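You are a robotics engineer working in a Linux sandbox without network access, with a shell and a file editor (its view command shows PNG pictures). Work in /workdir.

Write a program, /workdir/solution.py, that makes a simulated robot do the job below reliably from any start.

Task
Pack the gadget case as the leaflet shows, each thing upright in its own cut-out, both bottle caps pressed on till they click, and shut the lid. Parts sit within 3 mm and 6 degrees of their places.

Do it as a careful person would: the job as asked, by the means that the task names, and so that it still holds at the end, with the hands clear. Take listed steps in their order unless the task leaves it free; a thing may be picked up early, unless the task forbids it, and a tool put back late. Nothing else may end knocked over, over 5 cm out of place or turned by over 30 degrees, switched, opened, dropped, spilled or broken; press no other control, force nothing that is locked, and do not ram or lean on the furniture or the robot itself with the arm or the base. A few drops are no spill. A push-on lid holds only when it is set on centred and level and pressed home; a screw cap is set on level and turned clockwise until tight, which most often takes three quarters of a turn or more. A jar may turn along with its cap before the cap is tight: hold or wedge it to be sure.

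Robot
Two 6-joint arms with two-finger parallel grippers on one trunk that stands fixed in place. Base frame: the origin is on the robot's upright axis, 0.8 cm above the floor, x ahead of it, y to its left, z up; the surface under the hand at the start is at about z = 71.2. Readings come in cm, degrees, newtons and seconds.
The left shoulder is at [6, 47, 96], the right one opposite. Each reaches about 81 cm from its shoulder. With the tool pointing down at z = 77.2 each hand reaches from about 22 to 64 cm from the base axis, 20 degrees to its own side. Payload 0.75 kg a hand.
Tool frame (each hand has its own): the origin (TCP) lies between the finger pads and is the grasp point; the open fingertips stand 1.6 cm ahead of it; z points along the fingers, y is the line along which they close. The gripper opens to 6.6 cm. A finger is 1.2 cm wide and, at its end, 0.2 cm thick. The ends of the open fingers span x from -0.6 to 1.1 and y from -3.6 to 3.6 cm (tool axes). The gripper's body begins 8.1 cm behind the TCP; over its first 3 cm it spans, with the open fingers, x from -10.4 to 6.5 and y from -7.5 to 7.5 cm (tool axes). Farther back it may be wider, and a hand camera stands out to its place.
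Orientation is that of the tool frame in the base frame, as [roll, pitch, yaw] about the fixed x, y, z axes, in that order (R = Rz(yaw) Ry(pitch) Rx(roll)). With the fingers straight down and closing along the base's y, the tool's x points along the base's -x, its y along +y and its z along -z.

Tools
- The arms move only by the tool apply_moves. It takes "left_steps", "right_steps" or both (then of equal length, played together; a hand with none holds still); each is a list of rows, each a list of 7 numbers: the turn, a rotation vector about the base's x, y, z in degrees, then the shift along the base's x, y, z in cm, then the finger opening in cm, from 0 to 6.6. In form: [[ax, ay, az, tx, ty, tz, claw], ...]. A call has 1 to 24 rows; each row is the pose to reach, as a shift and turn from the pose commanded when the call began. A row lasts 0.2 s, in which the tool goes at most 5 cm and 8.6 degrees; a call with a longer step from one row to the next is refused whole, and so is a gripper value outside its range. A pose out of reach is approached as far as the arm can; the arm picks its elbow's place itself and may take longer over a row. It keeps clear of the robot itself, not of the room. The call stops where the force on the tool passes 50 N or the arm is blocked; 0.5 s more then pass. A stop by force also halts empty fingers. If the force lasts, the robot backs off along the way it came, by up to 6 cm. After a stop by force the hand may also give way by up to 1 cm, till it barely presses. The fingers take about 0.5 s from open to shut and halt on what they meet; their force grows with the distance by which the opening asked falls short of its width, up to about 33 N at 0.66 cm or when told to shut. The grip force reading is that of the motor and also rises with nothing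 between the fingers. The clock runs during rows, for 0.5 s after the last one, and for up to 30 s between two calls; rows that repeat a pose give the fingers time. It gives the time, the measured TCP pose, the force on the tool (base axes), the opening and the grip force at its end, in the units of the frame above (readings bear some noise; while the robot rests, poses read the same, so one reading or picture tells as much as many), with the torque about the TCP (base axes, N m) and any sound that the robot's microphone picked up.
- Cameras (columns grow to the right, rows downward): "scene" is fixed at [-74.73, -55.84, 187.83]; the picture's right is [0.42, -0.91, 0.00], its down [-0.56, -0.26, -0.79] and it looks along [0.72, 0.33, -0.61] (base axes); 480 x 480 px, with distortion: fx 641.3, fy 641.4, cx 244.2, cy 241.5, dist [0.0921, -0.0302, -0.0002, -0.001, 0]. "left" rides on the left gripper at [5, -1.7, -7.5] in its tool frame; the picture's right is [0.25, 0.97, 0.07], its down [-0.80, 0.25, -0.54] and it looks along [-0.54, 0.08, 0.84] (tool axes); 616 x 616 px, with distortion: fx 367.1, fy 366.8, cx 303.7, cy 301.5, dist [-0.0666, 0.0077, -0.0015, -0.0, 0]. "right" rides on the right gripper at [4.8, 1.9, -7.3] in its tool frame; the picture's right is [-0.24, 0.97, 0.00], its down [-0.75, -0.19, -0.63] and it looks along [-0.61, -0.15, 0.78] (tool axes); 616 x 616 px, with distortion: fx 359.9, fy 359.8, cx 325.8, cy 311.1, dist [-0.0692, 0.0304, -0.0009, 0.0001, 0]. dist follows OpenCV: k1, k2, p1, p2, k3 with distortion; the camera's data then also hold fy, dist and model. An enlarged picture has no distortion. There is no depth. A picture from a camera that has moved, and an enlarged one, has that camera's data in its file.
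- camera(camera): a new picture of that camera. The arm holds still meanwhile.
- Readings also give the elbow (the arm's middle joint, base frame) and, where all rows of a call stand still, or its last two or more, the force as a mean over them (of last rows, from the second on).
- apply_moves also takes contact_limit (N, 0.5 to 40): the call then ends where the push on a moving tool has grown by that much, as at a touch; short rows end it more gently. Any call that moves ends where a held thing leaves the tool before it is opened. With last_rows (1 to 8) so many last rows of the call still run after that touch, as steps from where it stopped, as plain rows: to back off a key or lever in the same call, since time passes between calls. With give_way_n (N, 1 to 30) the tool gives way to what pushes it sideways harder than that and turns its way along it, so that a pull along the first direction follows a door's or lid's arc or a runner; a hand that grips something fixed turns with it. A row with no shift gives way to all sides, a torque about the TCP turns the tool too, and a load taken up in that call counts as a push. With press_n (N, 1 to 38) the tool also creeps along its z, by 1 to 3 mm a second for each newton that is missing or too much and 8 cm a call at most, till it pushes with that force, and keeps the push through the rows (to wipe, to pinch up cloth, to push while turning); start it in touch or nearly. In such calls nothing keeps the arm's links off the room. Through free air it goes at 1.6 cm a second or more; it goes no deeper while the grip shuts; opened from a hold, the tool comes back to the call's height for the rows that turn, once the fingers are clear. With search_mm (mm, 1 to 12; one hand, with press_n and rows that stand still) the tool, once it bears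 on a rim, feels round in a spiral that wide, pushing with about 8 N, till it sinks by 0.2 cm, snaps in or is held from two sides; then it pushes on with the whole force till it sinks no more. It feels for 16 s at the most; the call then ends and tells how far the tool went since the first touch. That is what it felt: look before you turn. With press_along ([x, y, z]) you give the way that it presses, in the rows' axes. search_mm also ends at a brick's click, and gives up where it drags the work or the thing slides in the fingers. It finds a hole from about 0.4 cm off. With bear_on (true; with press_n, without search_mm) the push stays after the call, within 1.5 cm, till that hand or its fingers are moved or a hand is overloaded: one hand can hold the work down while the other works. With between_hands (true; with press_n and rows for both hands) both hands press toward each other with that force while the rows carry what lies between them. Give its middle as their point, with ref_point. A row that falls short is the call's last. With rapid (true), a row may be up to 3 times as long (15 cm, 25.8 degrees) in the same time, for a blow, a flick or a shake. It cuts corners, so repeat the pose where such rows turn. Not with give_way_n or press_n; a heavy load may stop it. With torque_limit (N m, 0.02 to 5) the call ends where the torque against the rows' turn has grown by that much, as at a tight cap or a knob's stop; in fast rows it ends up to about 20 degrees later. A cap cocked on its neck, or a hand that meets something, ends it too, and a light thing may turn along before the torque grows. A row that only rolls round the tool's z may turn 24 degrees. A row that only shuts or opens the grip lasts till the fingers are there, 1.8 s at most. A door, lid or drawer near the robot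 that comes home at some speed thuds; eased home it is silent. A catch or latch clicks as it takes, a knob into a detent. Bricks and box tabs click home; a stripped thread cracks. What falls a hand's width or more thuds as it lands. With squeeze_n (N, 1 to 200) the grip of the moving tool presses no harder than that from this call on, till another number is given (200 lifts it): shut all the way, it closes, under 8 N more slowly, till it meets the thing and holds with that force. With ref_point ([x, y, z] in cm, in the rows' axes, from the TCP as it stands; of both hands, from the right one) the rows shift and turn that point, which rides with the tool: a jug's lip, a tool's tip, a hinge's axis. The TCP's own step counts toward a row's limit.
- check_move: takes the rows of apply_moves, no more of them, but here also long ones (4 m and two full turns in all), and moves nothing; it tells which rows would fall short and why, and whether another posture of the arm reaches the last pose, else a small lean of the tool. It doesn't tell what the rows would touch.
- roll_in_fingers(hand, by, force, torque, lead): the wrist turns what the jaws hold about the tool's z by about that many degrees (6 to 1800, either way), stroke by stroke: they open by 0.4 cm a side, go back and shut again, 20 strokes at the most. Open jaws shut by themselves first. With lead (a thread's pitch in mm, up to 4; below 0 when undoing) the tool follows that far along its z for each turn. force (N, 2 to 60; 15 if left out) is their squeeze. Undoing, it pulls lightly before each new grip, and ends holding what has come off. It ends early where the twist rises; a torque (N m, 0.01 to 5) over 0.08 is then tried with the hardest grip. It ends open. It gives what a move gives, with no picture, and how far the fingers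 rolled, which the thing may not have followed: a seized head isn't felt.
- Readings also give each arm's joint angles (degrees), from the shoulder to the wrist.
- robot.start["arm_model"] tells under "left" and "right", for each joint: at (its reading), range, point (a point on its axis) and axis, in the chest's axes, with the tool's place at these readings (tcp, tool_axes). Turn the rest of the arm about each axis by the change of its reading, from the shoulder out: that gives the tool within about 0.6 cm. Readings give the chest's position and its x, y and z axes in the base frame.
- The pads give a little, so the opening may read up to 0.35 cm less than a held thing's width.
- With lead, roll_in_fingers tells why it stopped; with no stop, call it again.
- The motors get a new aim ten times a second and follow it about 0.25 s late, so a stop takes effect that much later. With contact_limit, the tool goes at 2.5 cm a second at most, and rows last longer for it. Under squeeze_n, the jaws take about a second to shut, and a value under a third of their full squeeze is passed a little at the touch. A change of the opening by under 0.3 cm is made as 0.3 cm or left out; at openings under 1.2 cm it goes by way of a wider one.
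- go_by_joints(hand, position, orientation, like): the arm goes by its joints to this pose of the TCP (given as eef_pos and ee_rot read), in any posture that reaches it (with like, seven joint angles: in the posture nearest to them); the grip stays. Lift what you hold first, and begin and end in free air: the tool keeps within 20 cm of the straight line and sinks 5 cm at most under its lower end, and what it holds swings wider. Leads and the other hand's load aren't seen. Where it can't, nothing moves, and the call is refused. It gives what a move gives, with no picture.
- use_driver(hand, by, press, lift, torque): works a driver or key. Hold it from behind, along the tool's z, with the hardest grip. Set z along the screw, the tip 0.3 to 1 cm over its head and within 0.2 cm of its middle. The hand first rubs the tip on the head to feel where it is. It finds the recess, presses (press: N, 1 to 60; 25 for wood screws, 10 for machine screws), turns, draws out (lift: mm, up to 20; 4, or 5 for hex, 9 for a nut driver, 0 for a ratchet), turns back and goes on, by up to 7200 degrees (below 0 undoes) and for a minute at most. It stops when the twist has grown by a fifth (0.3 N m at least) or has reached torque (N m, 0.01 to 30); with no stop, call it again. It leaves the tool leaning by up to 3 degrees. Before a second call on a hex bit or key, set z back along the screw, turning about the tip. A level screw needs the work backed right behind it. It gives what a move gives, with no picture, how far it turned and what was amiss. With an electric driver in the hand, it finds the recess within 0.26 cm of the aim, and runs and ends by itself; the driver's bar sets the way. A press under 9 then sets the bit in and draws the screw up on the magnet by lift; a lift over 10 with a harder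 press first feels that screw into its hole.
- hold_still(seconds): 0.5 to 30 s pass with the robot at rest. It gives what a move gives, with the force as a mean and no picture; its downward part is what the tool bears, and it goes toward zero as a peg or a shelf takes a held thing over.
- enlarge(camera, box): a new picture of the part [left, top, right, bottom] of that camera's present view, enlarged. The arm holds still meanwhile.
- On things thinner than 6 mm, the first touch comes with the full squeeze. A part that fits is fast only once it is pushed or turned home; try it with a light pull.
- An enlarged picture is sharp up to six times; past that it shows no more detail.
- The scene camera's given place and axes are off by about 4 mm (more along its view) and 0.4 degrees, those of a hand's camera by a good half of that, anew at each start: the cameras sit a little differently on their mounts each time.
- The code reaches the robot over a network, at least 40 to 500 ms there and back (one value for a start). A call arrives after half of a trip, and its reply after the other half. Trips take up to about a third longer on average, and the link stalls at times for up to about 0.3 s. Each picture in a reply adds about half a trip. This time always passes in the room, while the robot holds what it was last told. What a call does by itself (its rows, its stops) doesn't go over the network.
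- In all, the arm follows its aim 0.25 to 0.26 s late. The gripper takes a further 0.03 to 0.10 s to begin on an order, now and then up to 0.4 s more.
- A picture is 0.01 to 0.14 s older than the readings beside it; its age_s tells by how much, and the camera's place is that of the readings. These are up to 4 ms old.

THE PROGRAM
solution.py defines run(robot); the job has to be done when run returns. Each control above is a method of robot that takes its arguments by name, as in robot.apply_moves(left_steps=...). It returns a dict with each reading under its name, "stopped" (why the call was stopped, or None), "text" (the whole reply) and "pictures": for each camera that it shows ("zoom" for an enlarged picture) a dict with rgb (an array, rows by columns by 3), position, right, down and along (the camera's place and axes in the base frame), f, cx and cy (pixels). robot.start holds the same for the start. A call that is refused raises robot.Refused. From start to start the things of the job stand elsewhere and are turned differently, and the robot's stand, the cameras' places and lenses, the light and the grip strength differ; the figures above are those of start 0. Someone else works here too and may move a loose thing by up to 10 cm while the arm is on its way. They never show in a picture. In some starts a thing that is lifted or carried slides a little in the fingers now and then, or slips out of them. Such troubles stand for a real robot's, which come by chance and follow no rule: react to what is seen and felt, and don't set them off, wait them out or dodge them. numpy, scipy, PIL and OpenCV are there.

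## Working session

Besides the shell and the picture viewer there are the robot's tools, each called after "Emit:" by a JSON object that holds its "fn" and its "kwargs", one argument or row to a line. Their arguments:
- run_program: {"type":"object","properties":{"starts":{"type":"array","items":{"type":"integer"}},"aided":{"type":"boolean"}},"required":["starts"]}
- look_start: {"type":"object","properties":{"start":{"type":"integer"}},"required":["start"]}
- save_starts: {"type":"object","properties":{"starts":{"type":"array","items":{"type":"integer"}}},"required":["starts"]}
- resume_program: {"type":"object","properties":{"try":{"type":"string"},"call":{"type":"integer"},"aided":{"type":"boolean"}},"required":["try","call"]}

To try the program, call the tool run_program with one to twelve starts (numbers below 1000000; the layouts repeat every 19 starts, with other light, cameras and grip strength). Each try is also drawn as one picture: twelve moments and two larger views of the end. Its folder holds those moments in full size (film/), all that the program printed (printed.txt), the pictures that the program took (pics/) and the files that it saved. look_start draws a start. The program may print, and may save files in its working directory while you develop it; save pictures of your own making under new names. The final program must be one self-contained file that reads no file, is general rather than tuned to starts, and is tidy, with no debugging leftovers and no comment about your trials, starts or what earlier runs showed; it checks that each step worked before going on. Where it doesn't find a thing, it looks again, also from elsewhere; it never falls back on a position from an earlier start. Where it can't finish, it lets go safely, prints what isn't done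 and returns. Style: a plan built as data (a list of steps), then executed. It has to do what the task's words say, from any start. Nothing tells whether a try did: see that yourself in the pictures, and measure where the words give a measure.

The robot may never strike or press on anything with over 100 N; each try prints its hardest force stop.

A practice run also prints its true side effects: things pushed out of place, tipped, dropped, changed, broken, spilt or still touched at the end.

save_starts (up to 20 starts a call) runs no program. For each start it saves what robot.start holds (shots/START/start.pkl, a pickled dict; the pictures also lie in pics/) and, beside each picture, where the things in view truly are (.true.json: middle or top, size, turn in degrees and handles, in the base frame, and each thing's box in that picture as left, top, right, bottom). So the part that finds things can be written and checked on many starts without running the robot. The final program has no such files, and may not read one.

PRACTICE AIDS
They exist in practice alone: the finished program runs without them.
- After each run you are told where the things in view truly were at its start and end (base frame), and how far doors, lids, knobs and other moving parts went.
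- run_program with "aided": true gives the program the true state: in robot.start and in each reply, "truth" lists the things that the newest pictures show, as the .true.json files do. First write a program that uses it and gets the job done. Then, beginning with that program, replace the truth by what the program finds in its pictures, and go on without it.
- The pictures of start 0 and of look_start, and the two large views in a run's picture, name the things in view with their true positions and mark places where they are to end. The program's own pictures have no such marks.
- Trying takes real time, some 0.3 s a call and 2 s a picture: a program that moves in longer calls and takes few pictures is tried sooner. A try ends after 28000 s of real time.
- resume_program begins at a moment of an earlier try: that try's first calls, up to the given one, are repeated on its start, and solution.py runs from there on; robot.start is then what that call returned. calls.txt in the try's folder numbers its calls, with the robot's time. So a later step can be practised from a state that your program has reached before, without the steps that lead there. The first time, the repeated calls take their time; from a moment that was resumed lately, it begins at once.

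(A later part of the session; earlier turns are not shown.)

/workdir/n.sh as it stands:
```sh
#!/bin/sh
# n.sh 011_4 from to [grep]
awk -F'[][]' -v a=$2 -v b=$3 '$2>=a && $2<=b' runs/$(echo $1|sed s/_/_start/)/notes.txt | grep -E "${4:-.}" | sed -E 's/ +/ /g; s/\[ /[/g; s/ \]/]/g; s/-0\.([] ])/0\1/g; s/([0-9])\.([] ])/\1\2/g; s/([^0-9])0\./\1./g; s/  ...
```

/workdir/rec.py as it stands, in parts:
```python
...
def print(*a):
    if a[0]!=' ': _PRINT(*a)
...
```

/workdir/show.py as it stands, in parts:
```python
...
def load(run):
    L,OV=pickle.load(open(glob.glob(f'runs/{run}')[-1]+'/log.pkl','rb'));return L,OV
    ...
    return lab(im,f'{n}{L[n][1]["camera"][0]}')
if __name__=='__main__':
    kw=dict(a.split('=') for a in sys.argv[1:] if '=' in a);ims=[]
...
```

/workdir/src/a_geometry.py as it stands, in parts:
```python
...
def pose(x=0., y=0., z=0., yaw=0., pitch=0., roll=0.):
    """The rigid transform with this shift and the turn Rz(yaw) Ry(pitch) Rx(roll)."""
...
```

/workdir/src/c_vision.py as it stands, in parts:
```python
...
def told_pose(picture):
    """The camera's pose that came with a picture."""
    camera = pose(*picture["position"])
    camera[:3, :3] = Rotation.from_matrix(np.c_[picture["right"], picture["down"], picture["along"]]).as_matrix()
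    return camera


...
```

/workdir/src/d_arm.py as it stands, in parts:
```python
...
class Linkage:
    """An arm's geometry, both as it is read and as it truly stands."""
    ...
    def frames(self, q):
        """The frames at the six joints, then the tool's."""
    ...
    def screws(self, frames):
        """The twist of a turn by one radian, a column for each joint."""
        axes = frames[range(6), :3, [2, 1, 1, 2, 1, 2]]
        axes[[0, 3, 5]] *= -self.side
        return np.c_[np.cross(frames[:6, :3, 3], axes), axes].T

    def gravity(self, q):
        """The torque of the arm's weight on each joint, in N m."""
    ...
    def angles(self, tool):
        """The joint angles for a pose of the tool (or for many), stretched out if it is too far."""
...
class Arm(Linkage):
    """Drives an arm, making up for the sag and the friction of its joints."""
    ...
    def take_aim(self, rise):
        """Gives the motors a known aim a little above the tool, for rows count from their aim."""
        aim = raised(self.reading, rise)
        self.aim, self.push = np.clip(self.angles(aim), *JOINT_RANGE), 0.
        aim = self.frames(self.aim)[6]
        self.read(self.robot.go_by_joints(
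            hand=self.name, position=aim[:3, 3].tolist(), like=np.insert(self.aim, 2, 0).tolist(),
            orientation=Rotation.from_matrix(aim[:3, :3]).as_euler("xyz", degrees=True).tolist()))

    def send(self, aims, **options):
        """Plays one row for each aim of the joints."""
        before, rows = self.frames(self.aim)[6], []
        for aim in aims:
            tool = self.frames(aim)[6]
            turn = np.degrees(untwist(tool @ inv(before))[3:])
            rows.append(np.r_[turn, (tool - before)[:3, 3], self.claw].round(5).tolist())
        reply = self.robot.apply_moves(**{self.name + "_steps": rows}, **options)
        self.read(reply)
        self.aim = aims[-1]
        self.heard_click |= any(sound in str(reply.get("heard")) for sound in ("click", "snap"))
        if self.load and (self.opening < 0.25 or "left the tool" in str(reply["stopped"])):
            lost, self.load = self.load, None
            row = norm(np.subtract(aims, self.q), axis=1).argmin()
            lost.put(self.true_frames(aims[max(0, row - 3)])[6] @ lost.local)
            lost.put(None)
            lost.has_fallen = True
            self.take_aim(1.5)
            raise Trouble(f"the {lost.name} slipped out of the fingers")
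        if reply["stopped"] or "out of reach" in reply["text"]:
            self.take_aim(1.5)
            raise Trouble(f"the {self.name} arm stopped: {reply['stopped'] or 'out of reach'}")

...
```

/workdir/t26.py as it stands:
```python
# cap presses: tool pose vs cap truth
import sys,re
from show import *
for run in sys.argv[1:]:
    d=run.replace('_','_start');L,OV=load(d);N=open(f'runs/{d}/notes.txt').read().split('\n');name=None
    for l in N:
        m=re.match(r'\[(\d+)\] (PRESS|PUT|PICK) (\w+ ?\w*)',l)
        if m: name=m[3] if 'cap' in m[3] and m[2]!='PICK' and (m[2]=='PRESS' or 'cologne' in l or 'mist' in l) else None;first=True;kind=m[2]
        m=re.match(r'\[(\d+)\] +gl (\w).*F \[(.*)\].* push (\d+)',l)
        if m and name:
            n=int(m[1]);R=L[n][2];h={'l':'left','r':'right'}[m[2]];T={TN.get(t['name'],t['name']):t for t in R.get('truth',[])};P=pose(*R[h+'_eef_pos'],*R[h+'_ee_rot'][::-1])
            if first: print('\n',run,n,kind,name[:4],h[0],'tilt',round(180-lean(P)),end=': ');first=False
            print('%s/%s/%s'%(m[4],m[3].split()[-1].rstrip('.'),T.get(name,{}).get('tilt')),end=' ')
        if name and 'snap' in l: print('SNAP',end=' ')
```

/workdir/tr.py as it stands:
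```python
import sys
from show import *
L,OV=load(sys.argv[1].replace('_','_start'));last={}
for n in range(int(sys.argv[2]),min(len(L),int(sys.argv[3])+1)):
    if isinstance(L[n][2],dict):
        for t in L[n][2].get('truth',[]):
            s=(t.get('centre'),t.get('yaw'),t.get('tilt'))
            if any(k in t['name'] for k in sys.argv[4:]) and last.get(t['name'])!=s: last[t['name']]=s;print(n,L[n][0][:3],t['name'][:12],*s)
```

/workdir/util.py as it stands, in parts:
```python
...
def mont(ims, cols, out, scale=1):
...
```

```bash
cd /workdir && python - <<'E'
from show import *
L,OV=load('023_start27')
for n in (381,382,395,396,397):
    k=L[n][1];r=np.array(k.get('left_steps'));print(n,len(r),r[:3,:6].round(2).tolist(),r[-1,:6].round(2), L[n][2]['left_joint angles'] if isinstance(L[n][2],dict) else '')
L,OV=load('023_start28')
for n in (355,356,360,364,384,392): R=L[n][2];print(n,R['right_joint angles'],R['right_wrist_force'],R['right_torque'],R['right_eef_pos'],R['right_ee_rot'])
E
./n.sh 023_28 355 364 | cut -c1-100
```

```text
381 4 [[0.58, 0.03, -0.18, 0.01, 0.12, 0.34], [0.06, -0.19, -0.08, 0.05, 0.01, 0.69], [-0.07, -0.14, -0.03, 0.01, 0.0, 0.71]] [-0.07 -0.14 -0.03  0.01  0.    0.71] [40.2, 59.9, 0.0, 41.8, 1.5, 55.6, 137.3]
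382 7 [[-0.85, -1.76, -0.28, 0.78, -0.49, 2.78], [-1.67, -2.7, -0.4, 1.12, -0.82, 4.27], [-2.5, -3.62, -0.45, 1.43, -1.15, 6.0]] [-5.34 -6.79 -0.54  2.32 -2.04 10.95] [40.2, 58.5, 0.0, 39.4, 1.6, 61.0, 137.2]
395 4 [[1.21, 0.93, -0.33, -0.43, 0.32, -0.85], [1.72, 1.83, -0.41, -0.94, 0.38, -2.17], [1.96, 2.26, -0.46, -1.2, 0.41, -2.72]] [ 1.96  2.26 -0.46 -1.2   0.41 -2.72] [40.2, 60.0, 0.0, 41.8, 1.7, 55.3, 137.4]
396 7 [[-2.3, -3.25, -0.23, 1.33, -1.01, 4.77], [-3.68, -4.88, -0.44, 1.88, -1.53, 7.25], [-4.48, -5.84, -0.73, 2.2, -1.86, 8.97]] [-7.35 -9.01 -0.81  3.1  -2.75 13.93] 
397 5 [[-7.14, -8.57, -0.09, 3.14, -2.64, 9.53], [-8.98, -10.8, -0.33, 3.7, -3.16, 13.09], [-8.95, -10.84, -0.59, 3.64, -3.16, 13.87]] [ -8.94 -10.84  -0.65   3.62  -3.16  14.23] 
355 [42.9, 58.3, 0.0, 42.4, -0.3, 60.7, 141.1] [-3.1, -3.2, 1.9] [0.08, -0.03, 0.08] [53.3, -3.19, 82.17] [167.8, -14.1, 83.4]
356 [42.9, 58.4, 0.0, 43.6, -0.3, 59.2, 141.1] [9.1, 8.7, -0.5] [-0.09, 0.02, -0.04] [53.28, -3.2, 81.53] [167.7, -14.3, 83.4]
360 [42.9, 58.2, 0.0, 44.0, -0.3, 60.0, 141.0] [-1.8, -2.8, 14.3] [0.08, -0.27, -0.09] [53.03, -3.48, 81.39] [168.4, -13.5, 83.3]
364 [42.9, 58.2, 0.0, 43.8, -0.6, 61.0, 141.0] [10.2, 7.7, 24.3] [-0.01, -0.03, 0.09] [52.9, -3.74, 81.39] [168.7, -12.7, 83.3]
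384 [42.6, 56.6, 0.0, 46.0, 0.1, 62.6, 140.4] [-1.1, -1.7, 2.6] [0.08, -0.07, 0.08] [52.11, -4.53, 81.63] [170.6, -11.3, 83.1]
392 [42.6, 56.7, 0.0, 46.1, 0.0, 64.2, 140.5] [6.9, 6.0, 24.3] [-0.05, -0.09, 0.11] [51.72, -4.97, 81.39] [171.6, -10.0, 82.8]
[355] pa r [.23 .14 -.01] [-.3 -.2 .1] F [-3 -3 2] w .0
[356] gl r [.21 .14 .26] [-.1 -.3 .1] F [9 9 0] w .0 push 3
[357] gl r [.07 -.04 .24] [-.8 .2 .1] F [-10 -8 3] w .0 push 9
[358] gl r [.18 .01 .18] [-.6 .1 .1] F [6 5 11] w .0 push 15
[359] gl r [.19 -.13 .12] [-.7 .3 0] F [8 8 12] w .0 push 21
[360] gl r [-.05 -.16 .09] [-.9 .5 .2] F [-2 -3 14] w .0 push 27
[361] gl r [-.08 -.17 .1] [-1 .7 .2] F [5 3 16] w .0 push 33
[362] gl r [-.14 -.23 .09] [-1 .7 .3] F [10 8 20] w .0 push 39
[363] gl r [-.19 -.28 .07] [-1.3 .8 .2] F [5 3 20] w .0 push 45
[364] gl r [-.19 -.44 .08] [-1.6 .8 .2] F [10 8 24] w .0 push 51
```

```bash
cd /workdir && cat > t27.py <<'E'
# replay aims from the log and compare with torque readings
import sys
from show import *
def aims(run):
    L,OV=load(run.replace('_','_start'));A={};out=[]
    for n,(name,kw,R) in enumerate(L):
        if not isinstance(R,dict): continue
        if name=='go_by_joints': A[kw['hand']]=pose(*kw['position'],*kw['orientation'][::-1])
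        if name=='apply_moves':
            h='left' if 'left_steps' in kw else 'right';r=np.array(kw[h+'_steps'][-1]);T=A[h].copy();T[:3,:3]=Rotation.from_rotvec(np.radians(r[:3])).as_matrix()@T[:3,:3];T[:3,3]+=r[3:6];A[h]=T
            a=Linkage(1 if h=='left' else -1,None);P=pose(*R[h+'_eef_pos'],*R[h+'_ee_rot'][::-1]);q=a.angles(P);F=np.array(R[h+'_wrist_force'])
            w=np.r_[F,np.cross(P[:3,3],F)+100*np.array(R[h+'_torque'])]@a.screws(a.frames(q))/100
            out.append((n,h,q,a.angles(T)-q,w,a.gravity(q),F))
    return out
if __name__=='__main__':
  for run,lo,hi in (('023_28',355,364),('023_28',431,437),('023_27',386,395)):
    for n,h,q,d,w,g,F in aims(run):
        if lo<=n<=hi: print(n,h[0],'aim-q',d.round(1),'tau',w.round(1),'F',F.round())
    print(g)
E
python t27.py
```

```text
355 r aim-q [ 0.1 -1.6  1.8  0.4 -1.2  0.3] tau [-0.1 -0.7  0.3 -0.   0.6 -0.1] F [-3. -3.  2.]
356 r aim-q [-0.3 -2.4  1.4  0.3 -0.8  0.3] tau [ 0.1 -1.4 -2.9 -0.  -2.3  0. ] F [ 9.  9. -0.]
357 r aim-q [-0.3 -1.7  2.3  0.4 -1.8  0.4] tau [ 0.2 -0.3  2.  -0.   2.2  0. ] F [-10.  -8.   3.]
358 r aim-q [-0.3 -1.1  2.9  0.3 -1.3  0.4] tau [-0.1 -7.8 -5.6 -0.  -2.   0.1] F [ 6.  5. 11.]
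359 r aim-q [-0.1 -0.7  3.1  0.2 -1.1  0.4] tau [ 0.3 -9.5 -7.1 -0.  -2.8 -0. ] F [ 8.  8. 12.]
360 r aim-q [ 0.3  0.1  2.6  0.3 -0.6  0.5] tau [-0.6 -8.9 -4.5 -0.3 -0.5  0. ] F [-2. -3. 14.]
361 r aim-q [ 0.2  0.2  3.5  0.2 -0.8  0.5] tau [ -0.8 -11.1  -7.1  -0.2  -2.    0.1] F [ 5.  3. 16.]
362 r aim-q [ 0.2  0.8  3.3  0.2 -0.3  0.7] tau [ -0.1 -14.5 -10.2  -0.1  -3.6  -0. ] F [10.  8. 20.]
363 r aim-q [ 0.2  1.   3.9  0.3 -0.4  0.5] tau [ -0.7 -13.7  -8.6  -0.3  -2.5  -0.1] F [ 5.  3. 20.]
364 r aim-q [-0.3  1.5  4.   0.5 -0.2  0.5] tau [ -0.7 -17.4 -11.8  -0.3  -3.9  -0.1] F [10.  8. 24.]
[-0.     1.787  3.727  0.03   0.124  0.   ]
431 l aim-q [ 0.3 -0.1 -0.6  0.2  0.3 -0.2] tau [ 0.1 -1.5 -1.1  0.  -0.2  0.1] F [ 1. -1.  2.]
432 l aim-q [ 0.2 -0.  -0.9  0.2  0.2  0.2] tau [-0.3 -1.9 -0.4 -0.2  0.5 -0.1] F [-1.  2.  4.]
433 l aim-q [-0.3  0.1 -0.4  0.   0.2 -0.2] tau [-0.4 -2.   0.9  0.   1.5  0.1] F [-6.  5.  6.]
434 l aim-q [-0.1  0.5  0.3  0.   0.4  0.2] tau [ 0.1 -8.2 -5.6 -0.2 -1.  -0.1] F [ 4. -3. 14.]
435 l aim-q [-0.3  1.2 -0.1  0.1  0.4 -0.4] tau [ 0.1 -7.  -2.8  0.   0.6  0.1] F [-3.  2. 14.]
436 l aim-q [-0.2  1.6  0.7  0.1 -0.2 -0.2] tau [ 0.  -9.6 -3.8 -0.1  1.   0.1] F [-4.  3. 19.]
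437 l aim-q [ 0.3  2.3  1.6  0.1 -0.1  0.1] tau [ -0.2 -13.5  -7.2  -0.3  -0.2   0.1] F [ 0.  0. 25.]
[-0.     1.787  3.727  0.03   0.124  0.   ]
386 l aim-q [-0.  -0.7  0.   0.4 -0.3 -0.6] tau [ 0.1 -2.  -1.6  0.  -0.6 -0. ] F [ 2. -2.  3.]
387 l aim-q [-0.3 -0.2 -0.2  0.1 -0.  -0.3] tau [ 0.1 -2.1  0.7  0.1  1.7  0.1] F [-9.  7.  6.]
388 l aim-q [-0.2 -0.2  0.2  0.1 -0.2 -0.2] tau [ 0.6 -1.9  1.   0.1  1.9 -0. ] F [-10.   8.   6.]
389 l aim-q [-0.1 -0.   0.8 -0.2  0.6  0.1] tau [ 0.2 -8.9 -6.4  0.2 -2.5  0. ] F [ 7. -6. 11.]
390 l aim-q [0.3 1.5 0.7 0.1 0.9 0.2] tau [ -0.5 -10.1  -4.9  -0.2  -0.6  -0.1] F [-3.  4. 16.]
391 l aim-q [ 0.2  2.3  0.4  0.2  1.3 -0.3] tau [ -0.4 -12.8  -7.1  -0.1  -1.4  -0. ] F [-0.  1. 20.]
392 l aim-q [-0.2  2.9  1.5  0.3  0.9 -0.2] tau [  0.6 -14.8  -7.7   0.2  -1.1  -0. ] F [-4.  2. 23.]
393 l aim-q [-0.3  2.7  2.6  0.3  1.1  0.4] tau [  0.3 -20.6 -14.2   0.   -5.1  -0.1] F [ 12. -11.  28.]
394 l aim-q [-0.2  3.5  2.6  0.2  1.6  0.4] tau [  0.5 -23.5 -16.1   0.   -5.7  -0.2] F [ 13. -12.  32.]
395 l aim-q [0.2 5.8 3.  0.1 1.8 0.3] tau [  0.  -27.  -14.5  -0.1  -2.5  -0.1] F [-3.  3. 42.]
[-0.     9.794  3.734  0.064  0.206  0.03 ]
```

```bash
cd /workdir && python - <<'E'
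from t27 import *
for run in ('023_28','023_27','023_30'):
  O=aims(run)
  for hh in ('left','right'):
    X=[(n,d+Arm.GIVE*g) for n,h,q,d,w,g,F in O if h==hh and F[2]<5]
    print(run,hh,' | '.join('%d %s'%(X[k][0],np.median([x[1] for x in X[k:k+25]],0)[[0,1,2,4]].round(1)) for k in range(0,len(X)-10,25)))
O=aims('023_28')
for n,h,q,d,w,g,F in O:
    if 340<=n<=356: print(n,h[0],q.round(1),(d+Arm.GIVE*g).round(1),F.round())
E
```

```text
023_28 left 3 [ 0.2  0.3  0.3 -0. ] | 87 [-0.1  0.6  0.2  0.1] | 128 [-0.2  0.3  0.1  0.1] | 185 [-0.1  0.6  0.2  0. ] | 228 [-0.1  0.5 -0.2 -0. ] | 299 [-0.1  0.6 -0.   0.1] | 412 [ 0.1  0.7 -0.1  0. ] | 470 [-0.1  0.6 -0.2 -0. ] | 506 [0.2 0.7 0.2 0.1] | 564 [-0.1  0.6 -0.2 -0.1] | 613 [-0.1  0.5  0.1 -0.3]
023_28 right 4 [0.1 0.4 0.2 0. ] | 74 [-0.1  0.3  0.4 -0.1] | 275 [-0.2  0.1  1.2 -0.5] | 349 [-0.2 -0.8  1.9 -0.9] | 406 [-0.1  0.2  1.  -0.3]
023_27 left 3 [-0.1  0.2  0.3  0. ] | 71 [-0.2  0.7  0.1 -0.1] | 166 [0.1 0.6 0.2 0.1] | 236 [0.1 0.6 0.1 0.1]
023_27 right 4 [0.1 0.5 0.3 0. ] | 92 [ 0.1  0.5  0.3 -0.1] | 149 [ 0.1  0.4  0.4 -0.1] | 205 [-0.1  0.7  0.2 -0. ] | 274 [-0.2  0.5  0.1 -0.1] | 330 [-0.1  0.5  0.5 -0.1]
023_30 left 3 [ 0.1 -0.2  0.2  0. ] | 73 [ 0.1  0.3  0.3 -0.1] | 109 [ 0.1  0.5  0.3 -0. ] | 164 [-0.1  0.4  0.3 -0. ] | 202 [0.1 0.6 0.  0.2] | 277 [ 0.2  0.5  0.4 -0.1] | 349 [-0.  -0.5  0.4 -0.1] | 403 [ 0.3 -0.4  0.2  0. ] | 438 [0.2 0.7 0.  0.1] | 495 [0.2 0.5 0.2 0. ]
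023_30 right 4 [ 0.2  0.3  0.3 -0.1] | 125 [ 0.1  0.8 -0.3  0.1] | 251 [-0.   0.8  0.2  0.1] | 313 [-0.1  0.6 -0.2  0.1] | 386 [ 0.   0.8 -0.3  0.2]
340 r [  11.7   40.3   94.1   28.    51.3 -108.6] [-0.3  0.5  0.3  0.1 -1.  -0.1] [-7. -1.  3.]
341 r [  11.7   40.4   94.1   28.1   51.3 -108.9] [-0.3  0.4  0.3 -0.1 -1.   0.2] [-6. -1.  3.]
342 r [  11.7   30.1   92.    24.5   62.6 -102.8] [-0.2 -1.   0.2  0.  -0.3  0.4] [-1. -1. -4.]
343 r [ 25.2  40.7  69.6  14.4  65.3 -56.5] [ 0.1  0.6  0.1 -0.2 -0.1  0.6] [-10.  -5.   1.]
344 r [42.7 58.3 38.8  1.1 63.6  2.4] [ 0.2  0.2  1.  -0.2 -0.5  0.9] [-9. -9.  1.]
346 r [42.7 59.7 38.7  1.  62.   2.4] [ 0.2  0.3  2.  -0.3 -0.5  0.5] [1. 2. 2.]
348 r [42.6 61.1 40.4  1.4 59.3  2.2] [-0.2  0.8  1.3 -0.2 -0.   0.7] [5. 4. 7.]
349 r [42.6 61.6 40.2  1.  59.8  2.5] [-0.2  0.3  1.5  0.2 -0.5  0.4] [-6. -6.  3.]
350 r [42.6 59.7 35.4  1.1 65.7  2.2] [-0.1 -1.5  1.7  0.1 -0.6  0.4] [15. 12. -1.]
352 r [42.8 58.  38.7  0.4 64.1 71. ] [ 0.1 -1.4  1.5  0.1 -0.5  0.9] [ 2.  2. -3.]
353 r [ 42.8  56.3  42.2  -0.3  62.8 140.5] [-0.3 -1.8  2.5  0.2 -1.1  0.9] [12. 12. -2.]
355 r [ 42.9  58.3  42.5  -0.4  60.6 141.2] [ 0.1 -0.1  2.4  0.5 -1.1  0.3] [-3. -3.  2.]
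356 r [ 42.9  58.4  43.5  -0.4  59.3 141.2] [-0.3 -0.9  2.   0.4 -0.7  0.3] [ 9.  9. -0.]
```

```bash
cd /workdir && python - <<'E'
from t27 import *
L,OV=load('023_start28');last=None
for n in range(100,280):
    R=L[n][2]
    if isinstance(R,dict) and 'right_eef_pos' in R and 'right_steps' not in L[n][1]:
        if last is None or abs(np.subtract(last,R['right_eef_pos'])).max()>.04: print(n,L[n][0],R['right_eef_pos'],R['right_ee_rot'])
        last=R['right_eef_pos']
for n,h,q,d,w,g,F in aims('023_28'):
    if h=='right' and 100<n<285: print(n,q.round()[1:3],(d+Arm.GIVE*g).round(1))
print(L[208][2]['text'][:600])
E
./n.sh 023_28 203 245 'TROUBLE|SEARCH|EXAMIN|PICK|PUT|REPLY|grip' | cut -c1-170; python tr.py 023_28 203 260 'cologne b'
```

```text
100 apply_moves [26.0, -42.02, 104.04] [179.8, 0.1, 180.0]
181 apply_moves [26.06, -41.97, 104.07] [-179.9, 0.2, 180.0]
208 apply_moves [26.06, -42.02, 104.07] [-179.8, 0.3, 180.0]
162 [ 8. 92.] [ 0.1  0.5 -0.5  0.1  0.  -0.7]
163 [46. 62.] [ 0.3  0.6 -0.1 -0.  -0.3 -0.4]
165 [46. 62.] [-0.3  0.7  0.7 -0.2 -0.4 -0.1]
167 [48. 63.] [-0.2  0.9  0.4 -0.1 -0.1 -0.2]
168 [48. 63.] [-0.2  0.9  0.4 -0.1 -0.1 -0.2]
169 [45. 60.] [-0.2 -0.9 -0.3 -0.1 -0.1  0.2]
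170 [56. 40.] [-0.3  0.9 -0.8 -0.   0.1 -0.5]
172 [59. 47.] [-0.4  1.1 -0.   0.3  0.2 -0.6]
174 [61. 47.] [-0.1  1.7 -0.3 -0.2  0.4 -0.2]
175 [61. 47.] [-0.2  1.3 -0.2 -0.1  0.  -0.2]
176 [55. 44.] [-0.1 -0.6 -0.9 -0.1  0.4 -0. ]
178 [27. 69.] [-0.1 -1.   1.1 -0.1 -0.4  0.6]
179 [-1. 95.] [-0.1 -0.5  0.5 -0.2  0.1  0.6]
180 [-29. 121.] [-0.5 -0.3  0.6  0.   0.1  0.2]
264 [ 7. 96.] [-0.1  0.3  0.2  0.  -0.3 -0.2]
265 [42. 71.] [-0.3  0.2  0.6 -0.1 -0.8  0.1]
267 [43. 73.] [ 0.3  0.3  1.1 -0.4 -0.3  0.8]
269 [45. 74.] [-0.   0.8  0.9 -0.3 -0.3  0.2]
270 [45. 74.] [-0.   0.7  1.1 -0.3 -0.5  0.2]
271 [38. 69.] [ 0.1 -1.1 -0.2 -0.5  0.2  0.7]
272 [47. 49.] [ 0.3  0.3  0.6 -0.5 -0.4  1. ]
273 [64. 19.] [ 0.3 -2.   5.7 -0.3 -3.1  1.2]
275 [63. 31.] [ 0.2 -0.7  3.9 -0.2 -1.8  1. ]
277 [66. 31.] [-0.3 -0.2  3.1 -0.4 -1.1  1.1]
278 [67. 31.] [-0.2 -0.6  3.2 -0.4 -1.5  1. ]
279 [66. 23.] [-0.1 -2.6  4.3  0.1 -2.1  0.3]
281 [57. 38.] [-0.2 -1.7  2.5 -0.  -0.9  1.1]
282 [44. 66.] [-0.5 -1.1  1.1  0.3 -0.1  0.2]
284 [45. 67.] [-0.4  0.6  1.   0.1  0.2  0.9]
t: 505.3
left_eef_pos: [51.83, 38.68, 87.06]
left_ee_rot: [-177.5, 1.6, 44.2]
left_wrist_force: [3.9, -0.4, 0.5]
left_torque: [0.06, 0.05, 0.01]
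left_grip_width: 0.0
left_grasp_force: 16.0
left_joint angles: [10.4, 29.9, 0.0, 83.7, -0.2, 69.4, -125.5]
left_elbow: [25.8, 43.39, 119.0]
right_eef_pos: [26.06, -42.02, 104.07]
right_ee_rot: [-179.8, 0.3, 180.0]
right_wrist_force: [0.7, 0.4, -0.9]
right_torque: [0.04, 0.07, 0.01]
right_grip_width: 5.75
right_grasp_force: 0.0
right_joint angles: [14.2, -29.1, 0.0, 121.1, -0.3, 87.8, 14.1]
right_elbow: [-3.1, -49.3, 125.1]
left joints allow a turn abo
[207] grip .0 -> 2.86 20.9
[207] PUT cologne case [5.21 9.99 .4] 30 depth 2.37
[208] REPLY stopped in row 9 (left hand): the held thing left the tool; the commanded pose is now the measured one ['heard: thud']
[209] TROUBLE the cologne slipped out of the fingers
[209] SEARCH cologne
[217] EXAMINE cologne [51.17 40.17 74.44]
[227] EXAMINED (array([51.1 , 40.16, 74.67]), 89, 120, False) [1.54 1.16]
[227] PICK cologne left [51.1 40.16 74.67] w 3.0 tool z [-.03 0 -1] x [-.5 .87 .01]
[233] grip .0 -> 2.86 20.6
[233] PUT cologne None [38.61 28.5 74.89] 67 depth .3
[240] grip 3.66 -> 3.67 .0
[242] PICK cologne left [37.84 28.91 74.35] w 3.0 tool z [-.22 -.53 -.82] x [-.34 -.75 .57]
203 cam cologne bott [52.0, 38.7, 76.3] -27.0 0
207 app cologne bott [51.9, 38.7, 76.3] -28.0 0
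208 app cologne bott [49.0, 43.3, 74.6] 30.0 90
234 app cologne bott [49.0, 43.5, 83.4] 30.0 90
235 app cologne bott [39.6, 31.8, 83.6] -23.0 90
237 app cologne bott [39.5, 31.9, 76.0] -24.0 90
239 app cologne bott [39.5, 31.9, 74.8] -23.0 90
240 app cologne bott [39.0, 32.2, 74.6] 157.0 90
241 app cologne bott [38.8, 32.2, 74.6] 157.0 90
250 app cologne bott [38.9, 32.2, 74.6] 157.0 90
251 app cologne bott [38.8, 32.4, 83.7] 157.0 90
252 app cologne bott [42.2, 26.8, 85.0] 134.0 77
253 app cologne bott [45.9, 21.5, 86.9] 116.0 41
254 app cologne bott [49.2, 17.1, 85.2] 93.0 0
256 app cologne bott [49.1, 17.0, 79.8] 91.0 1
258 app cologne bott [49.0, 16.8, 76.5] 91.0 0
```

```bash
cd /workdir
ls runs/023_start29/film | tail -4; rm -f tmp/*.png; python - <<'E'
from util import *
import glob
ims=[]
for r in (28,29,30,33):
    f=sorted(glob.glob(f'runs/023_start{r}/film/*.png'));print(f[-3:]);ims.append(cv2.resize(cv2.imread(f[-1])[...,::-1],(400,400)))
mont(ims,4,'tmp/a.png')
E
./n.sh 023_28 556 580 | grep -v ' pa ' | cut -c1-100 | head -50
```

```text
08_1222s.png
09_1430s.png
10_1774s.png
11_2111s.png
['runs/023_start28/film/09_1235s.png', 'runs/023_start28/film/10_1542s.png', 'runs/023_start28/film/11_1774s.png']
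['runs/023_start29/film/09_1430s.png', 'runs/023_start29/film/10_1774s.png', 'runs/023_start29/film/11_2111s.png']
['runs/023_start30/film/09_954s.png', 'runs/023_start30/film/10_1063s.png', 'runs/023_start30/film/11_1243s.png']
['runs/023_start33/film/09_1204s.png', 'runs/023_start33/film/10_1499s.png', 'runs/023_start33/film/11_1740s.png']
[558] lid m.58 s12 [-.13 -.21 .1] [.5 -.1 -.2]
[558] lid m.96 s12 [-.33 -.28 .12] [1.2 -1 -.4]
[560] grip .0 -> .41 7.0
[561] pu l [.07 .09 .43] [-.2 -.7 .6] F [0 0 5] w .41
[562] grip 2.0 -> 2.01 .1
[563] LID 52
[566] LID 1.0
[566] case m.01 s12 [-.01 .05 -.02] [0 0 0]
[566] case m.01 s11 [.01 .34 -.02] [.1 0 .1]
[568] case m.96 s18 [1.03 -1.95 -.2] [0 0 1]
[572] TROUBLE the case is not to be seen
[574] LID .0
[574] case m.01 s12 [-.01 .07 -.03] [.1 0 0]
[574] case m.01 s11 [-.02 .24 -.02] [0 0 .3]
[576] case m.77 s18 [1.14 -2.24 -.71] [0 0 .9]
[580] TROUBLE the case is not to be seen
```

View /workdir/tmp/a.png

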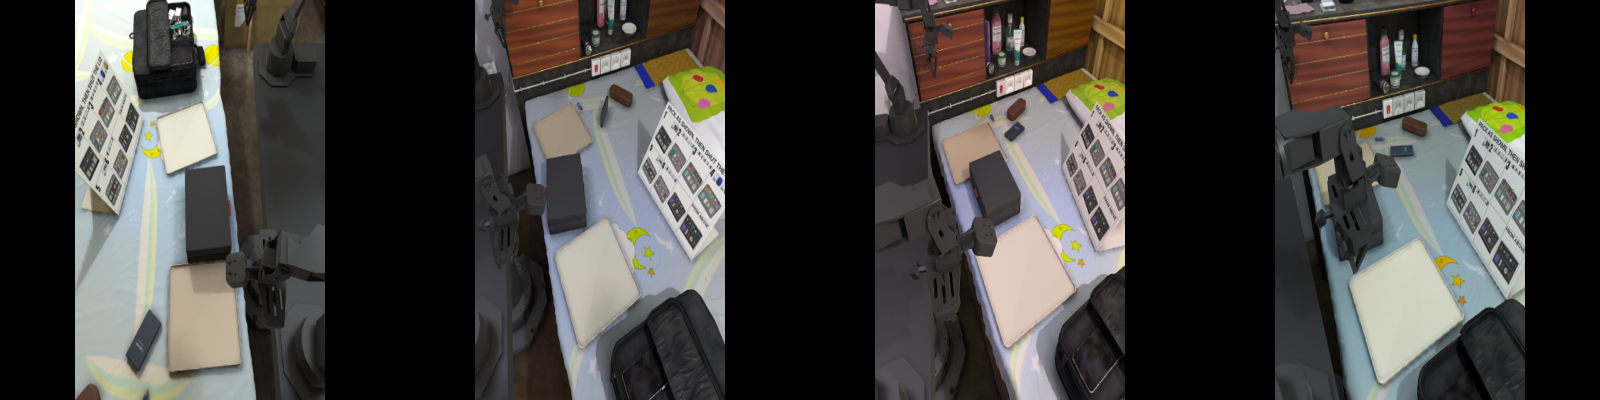

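```bash
cd /workdir && for x in "28 550 575" "29 525 550" "33 462 485" "30 490 520"; do set -- $x; echo "== $1"; python tr.py 023_$1 $2 $3 'gadget case' | tail -n +1 | cut -c1-70; ./n.sh 023_$1 $2 $3 'LID|lid m|grip| pu | lo |REPLY|PRESS' | cut -c1-90; done
```

```text
== 28
550 app gadget case [44.5, 4.6, 75.2] -82.0 0
561 app gadget case [44.3, 4.7, 75.2] -81.0 0
563 app gadget case [43.2, 4.9, 75.2] -77.0 0
564 app gadget case [43.0, 10.2, 75.2] -84.0 0
[550] grip 5.05 -> 5.07 .3
[555] LID 105.0
[555] LID 106.0
[558] lid m.58 s12 [-.13 -.21 .1] [.5 -.1 -.2]
[558] lid m.96 s12 [-.33 -.28 .12] [1.2 -1 -.4]
[560] grip .0 -> .41 7.0
[561] pu l [.07 .09 .43] [-.2 -.7 .6] F [0 0 5] w .41
[562] grip 2.0 -> 2.01 .1
[563] LID 52
[566] LID 1.0
[574] LID .0
== 29
525 app gadget case [46.1, -8.3, 74.7] -93.0 0
535 app gadget case [46.1, -8.2, 74.7] -93.0 0
536 app gadget case [46.1, -8.3, 74.7] -93.0 0
538 app gadget case [44.9, -8.9, 74.7] -98.0 0
[525] grip 4.72 -> 4.75 .0
[529] LID 105.0
[529] LID 105.0
[533] lid m.90 s14 [-.06 0 .12] [-.1 -.2 0]
[533] lid m.98 s14 [-.18 -.01 .12] [-.3 -.5 0]
[535] grip .0 -> .36 7.4
[536] pu r [-.06 .08 .11] [-.1 -.3 .2] F [3 2 2] w .36
[537] grip 2.0 -> 1.94 .0
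[538] LID 52
[542] LID 59.0
== 33
462 app gadget case [42.8, 0.6, 75.1] -78.0 0
473 app gadget case [42.8, 0.6, 75.1] -77.0 0
474 app gadget case [38.7, 3.7, 75.1] -97.0 0
[465] LID 105.0
[465] LID 106.0
[468] lid m.87 s18 [-.1 .03 0] [.1 0 0]
[468] lid m.94 s18 [-.2 .04 -.01] [.6 -.2 .1]
[470] grip .0 -> .38 6.3
[471] pu l [.18 .08 .38] [-.1 -.6 .1] F [1 -2 4] w .38
[472] grip 2.0 -> 1.96 .0
[473] LID 52
[476] LID 65.0
[484] LID 66.0
== 30
490 app gadget case [48.4, 10.1, 75.1] -79.0 0
507 app gadget case [48.3, 10.1, 75.1] -79.0 0
508 app gadget case [48.6, 10.5, 75.1] -80.0 0
[495] grip 4.73 -> 4.73 .0
[499] LID 105.0
[499] LID 105.0
[502] lid m.75 s16 [-.09 -.06 .06] [.2 -.1 -.2]
[502] lid m.98 s16 [-.29 -.1 .22] [.6 -.9 -.2]
[504] grip .0 -> .36 7.6
[505] pu l [.13 .13 .39] [.1 -.5 .2] F [-1 0 5] w .36
[506] grip 2.0 -> 1.96 .0
[507] LID 52
[510] LID 1.0
[510] LID .0
[510] PRESS lid
[515] REPLY None ['heard: click']
[519] LID .0
[519] LID .0
```

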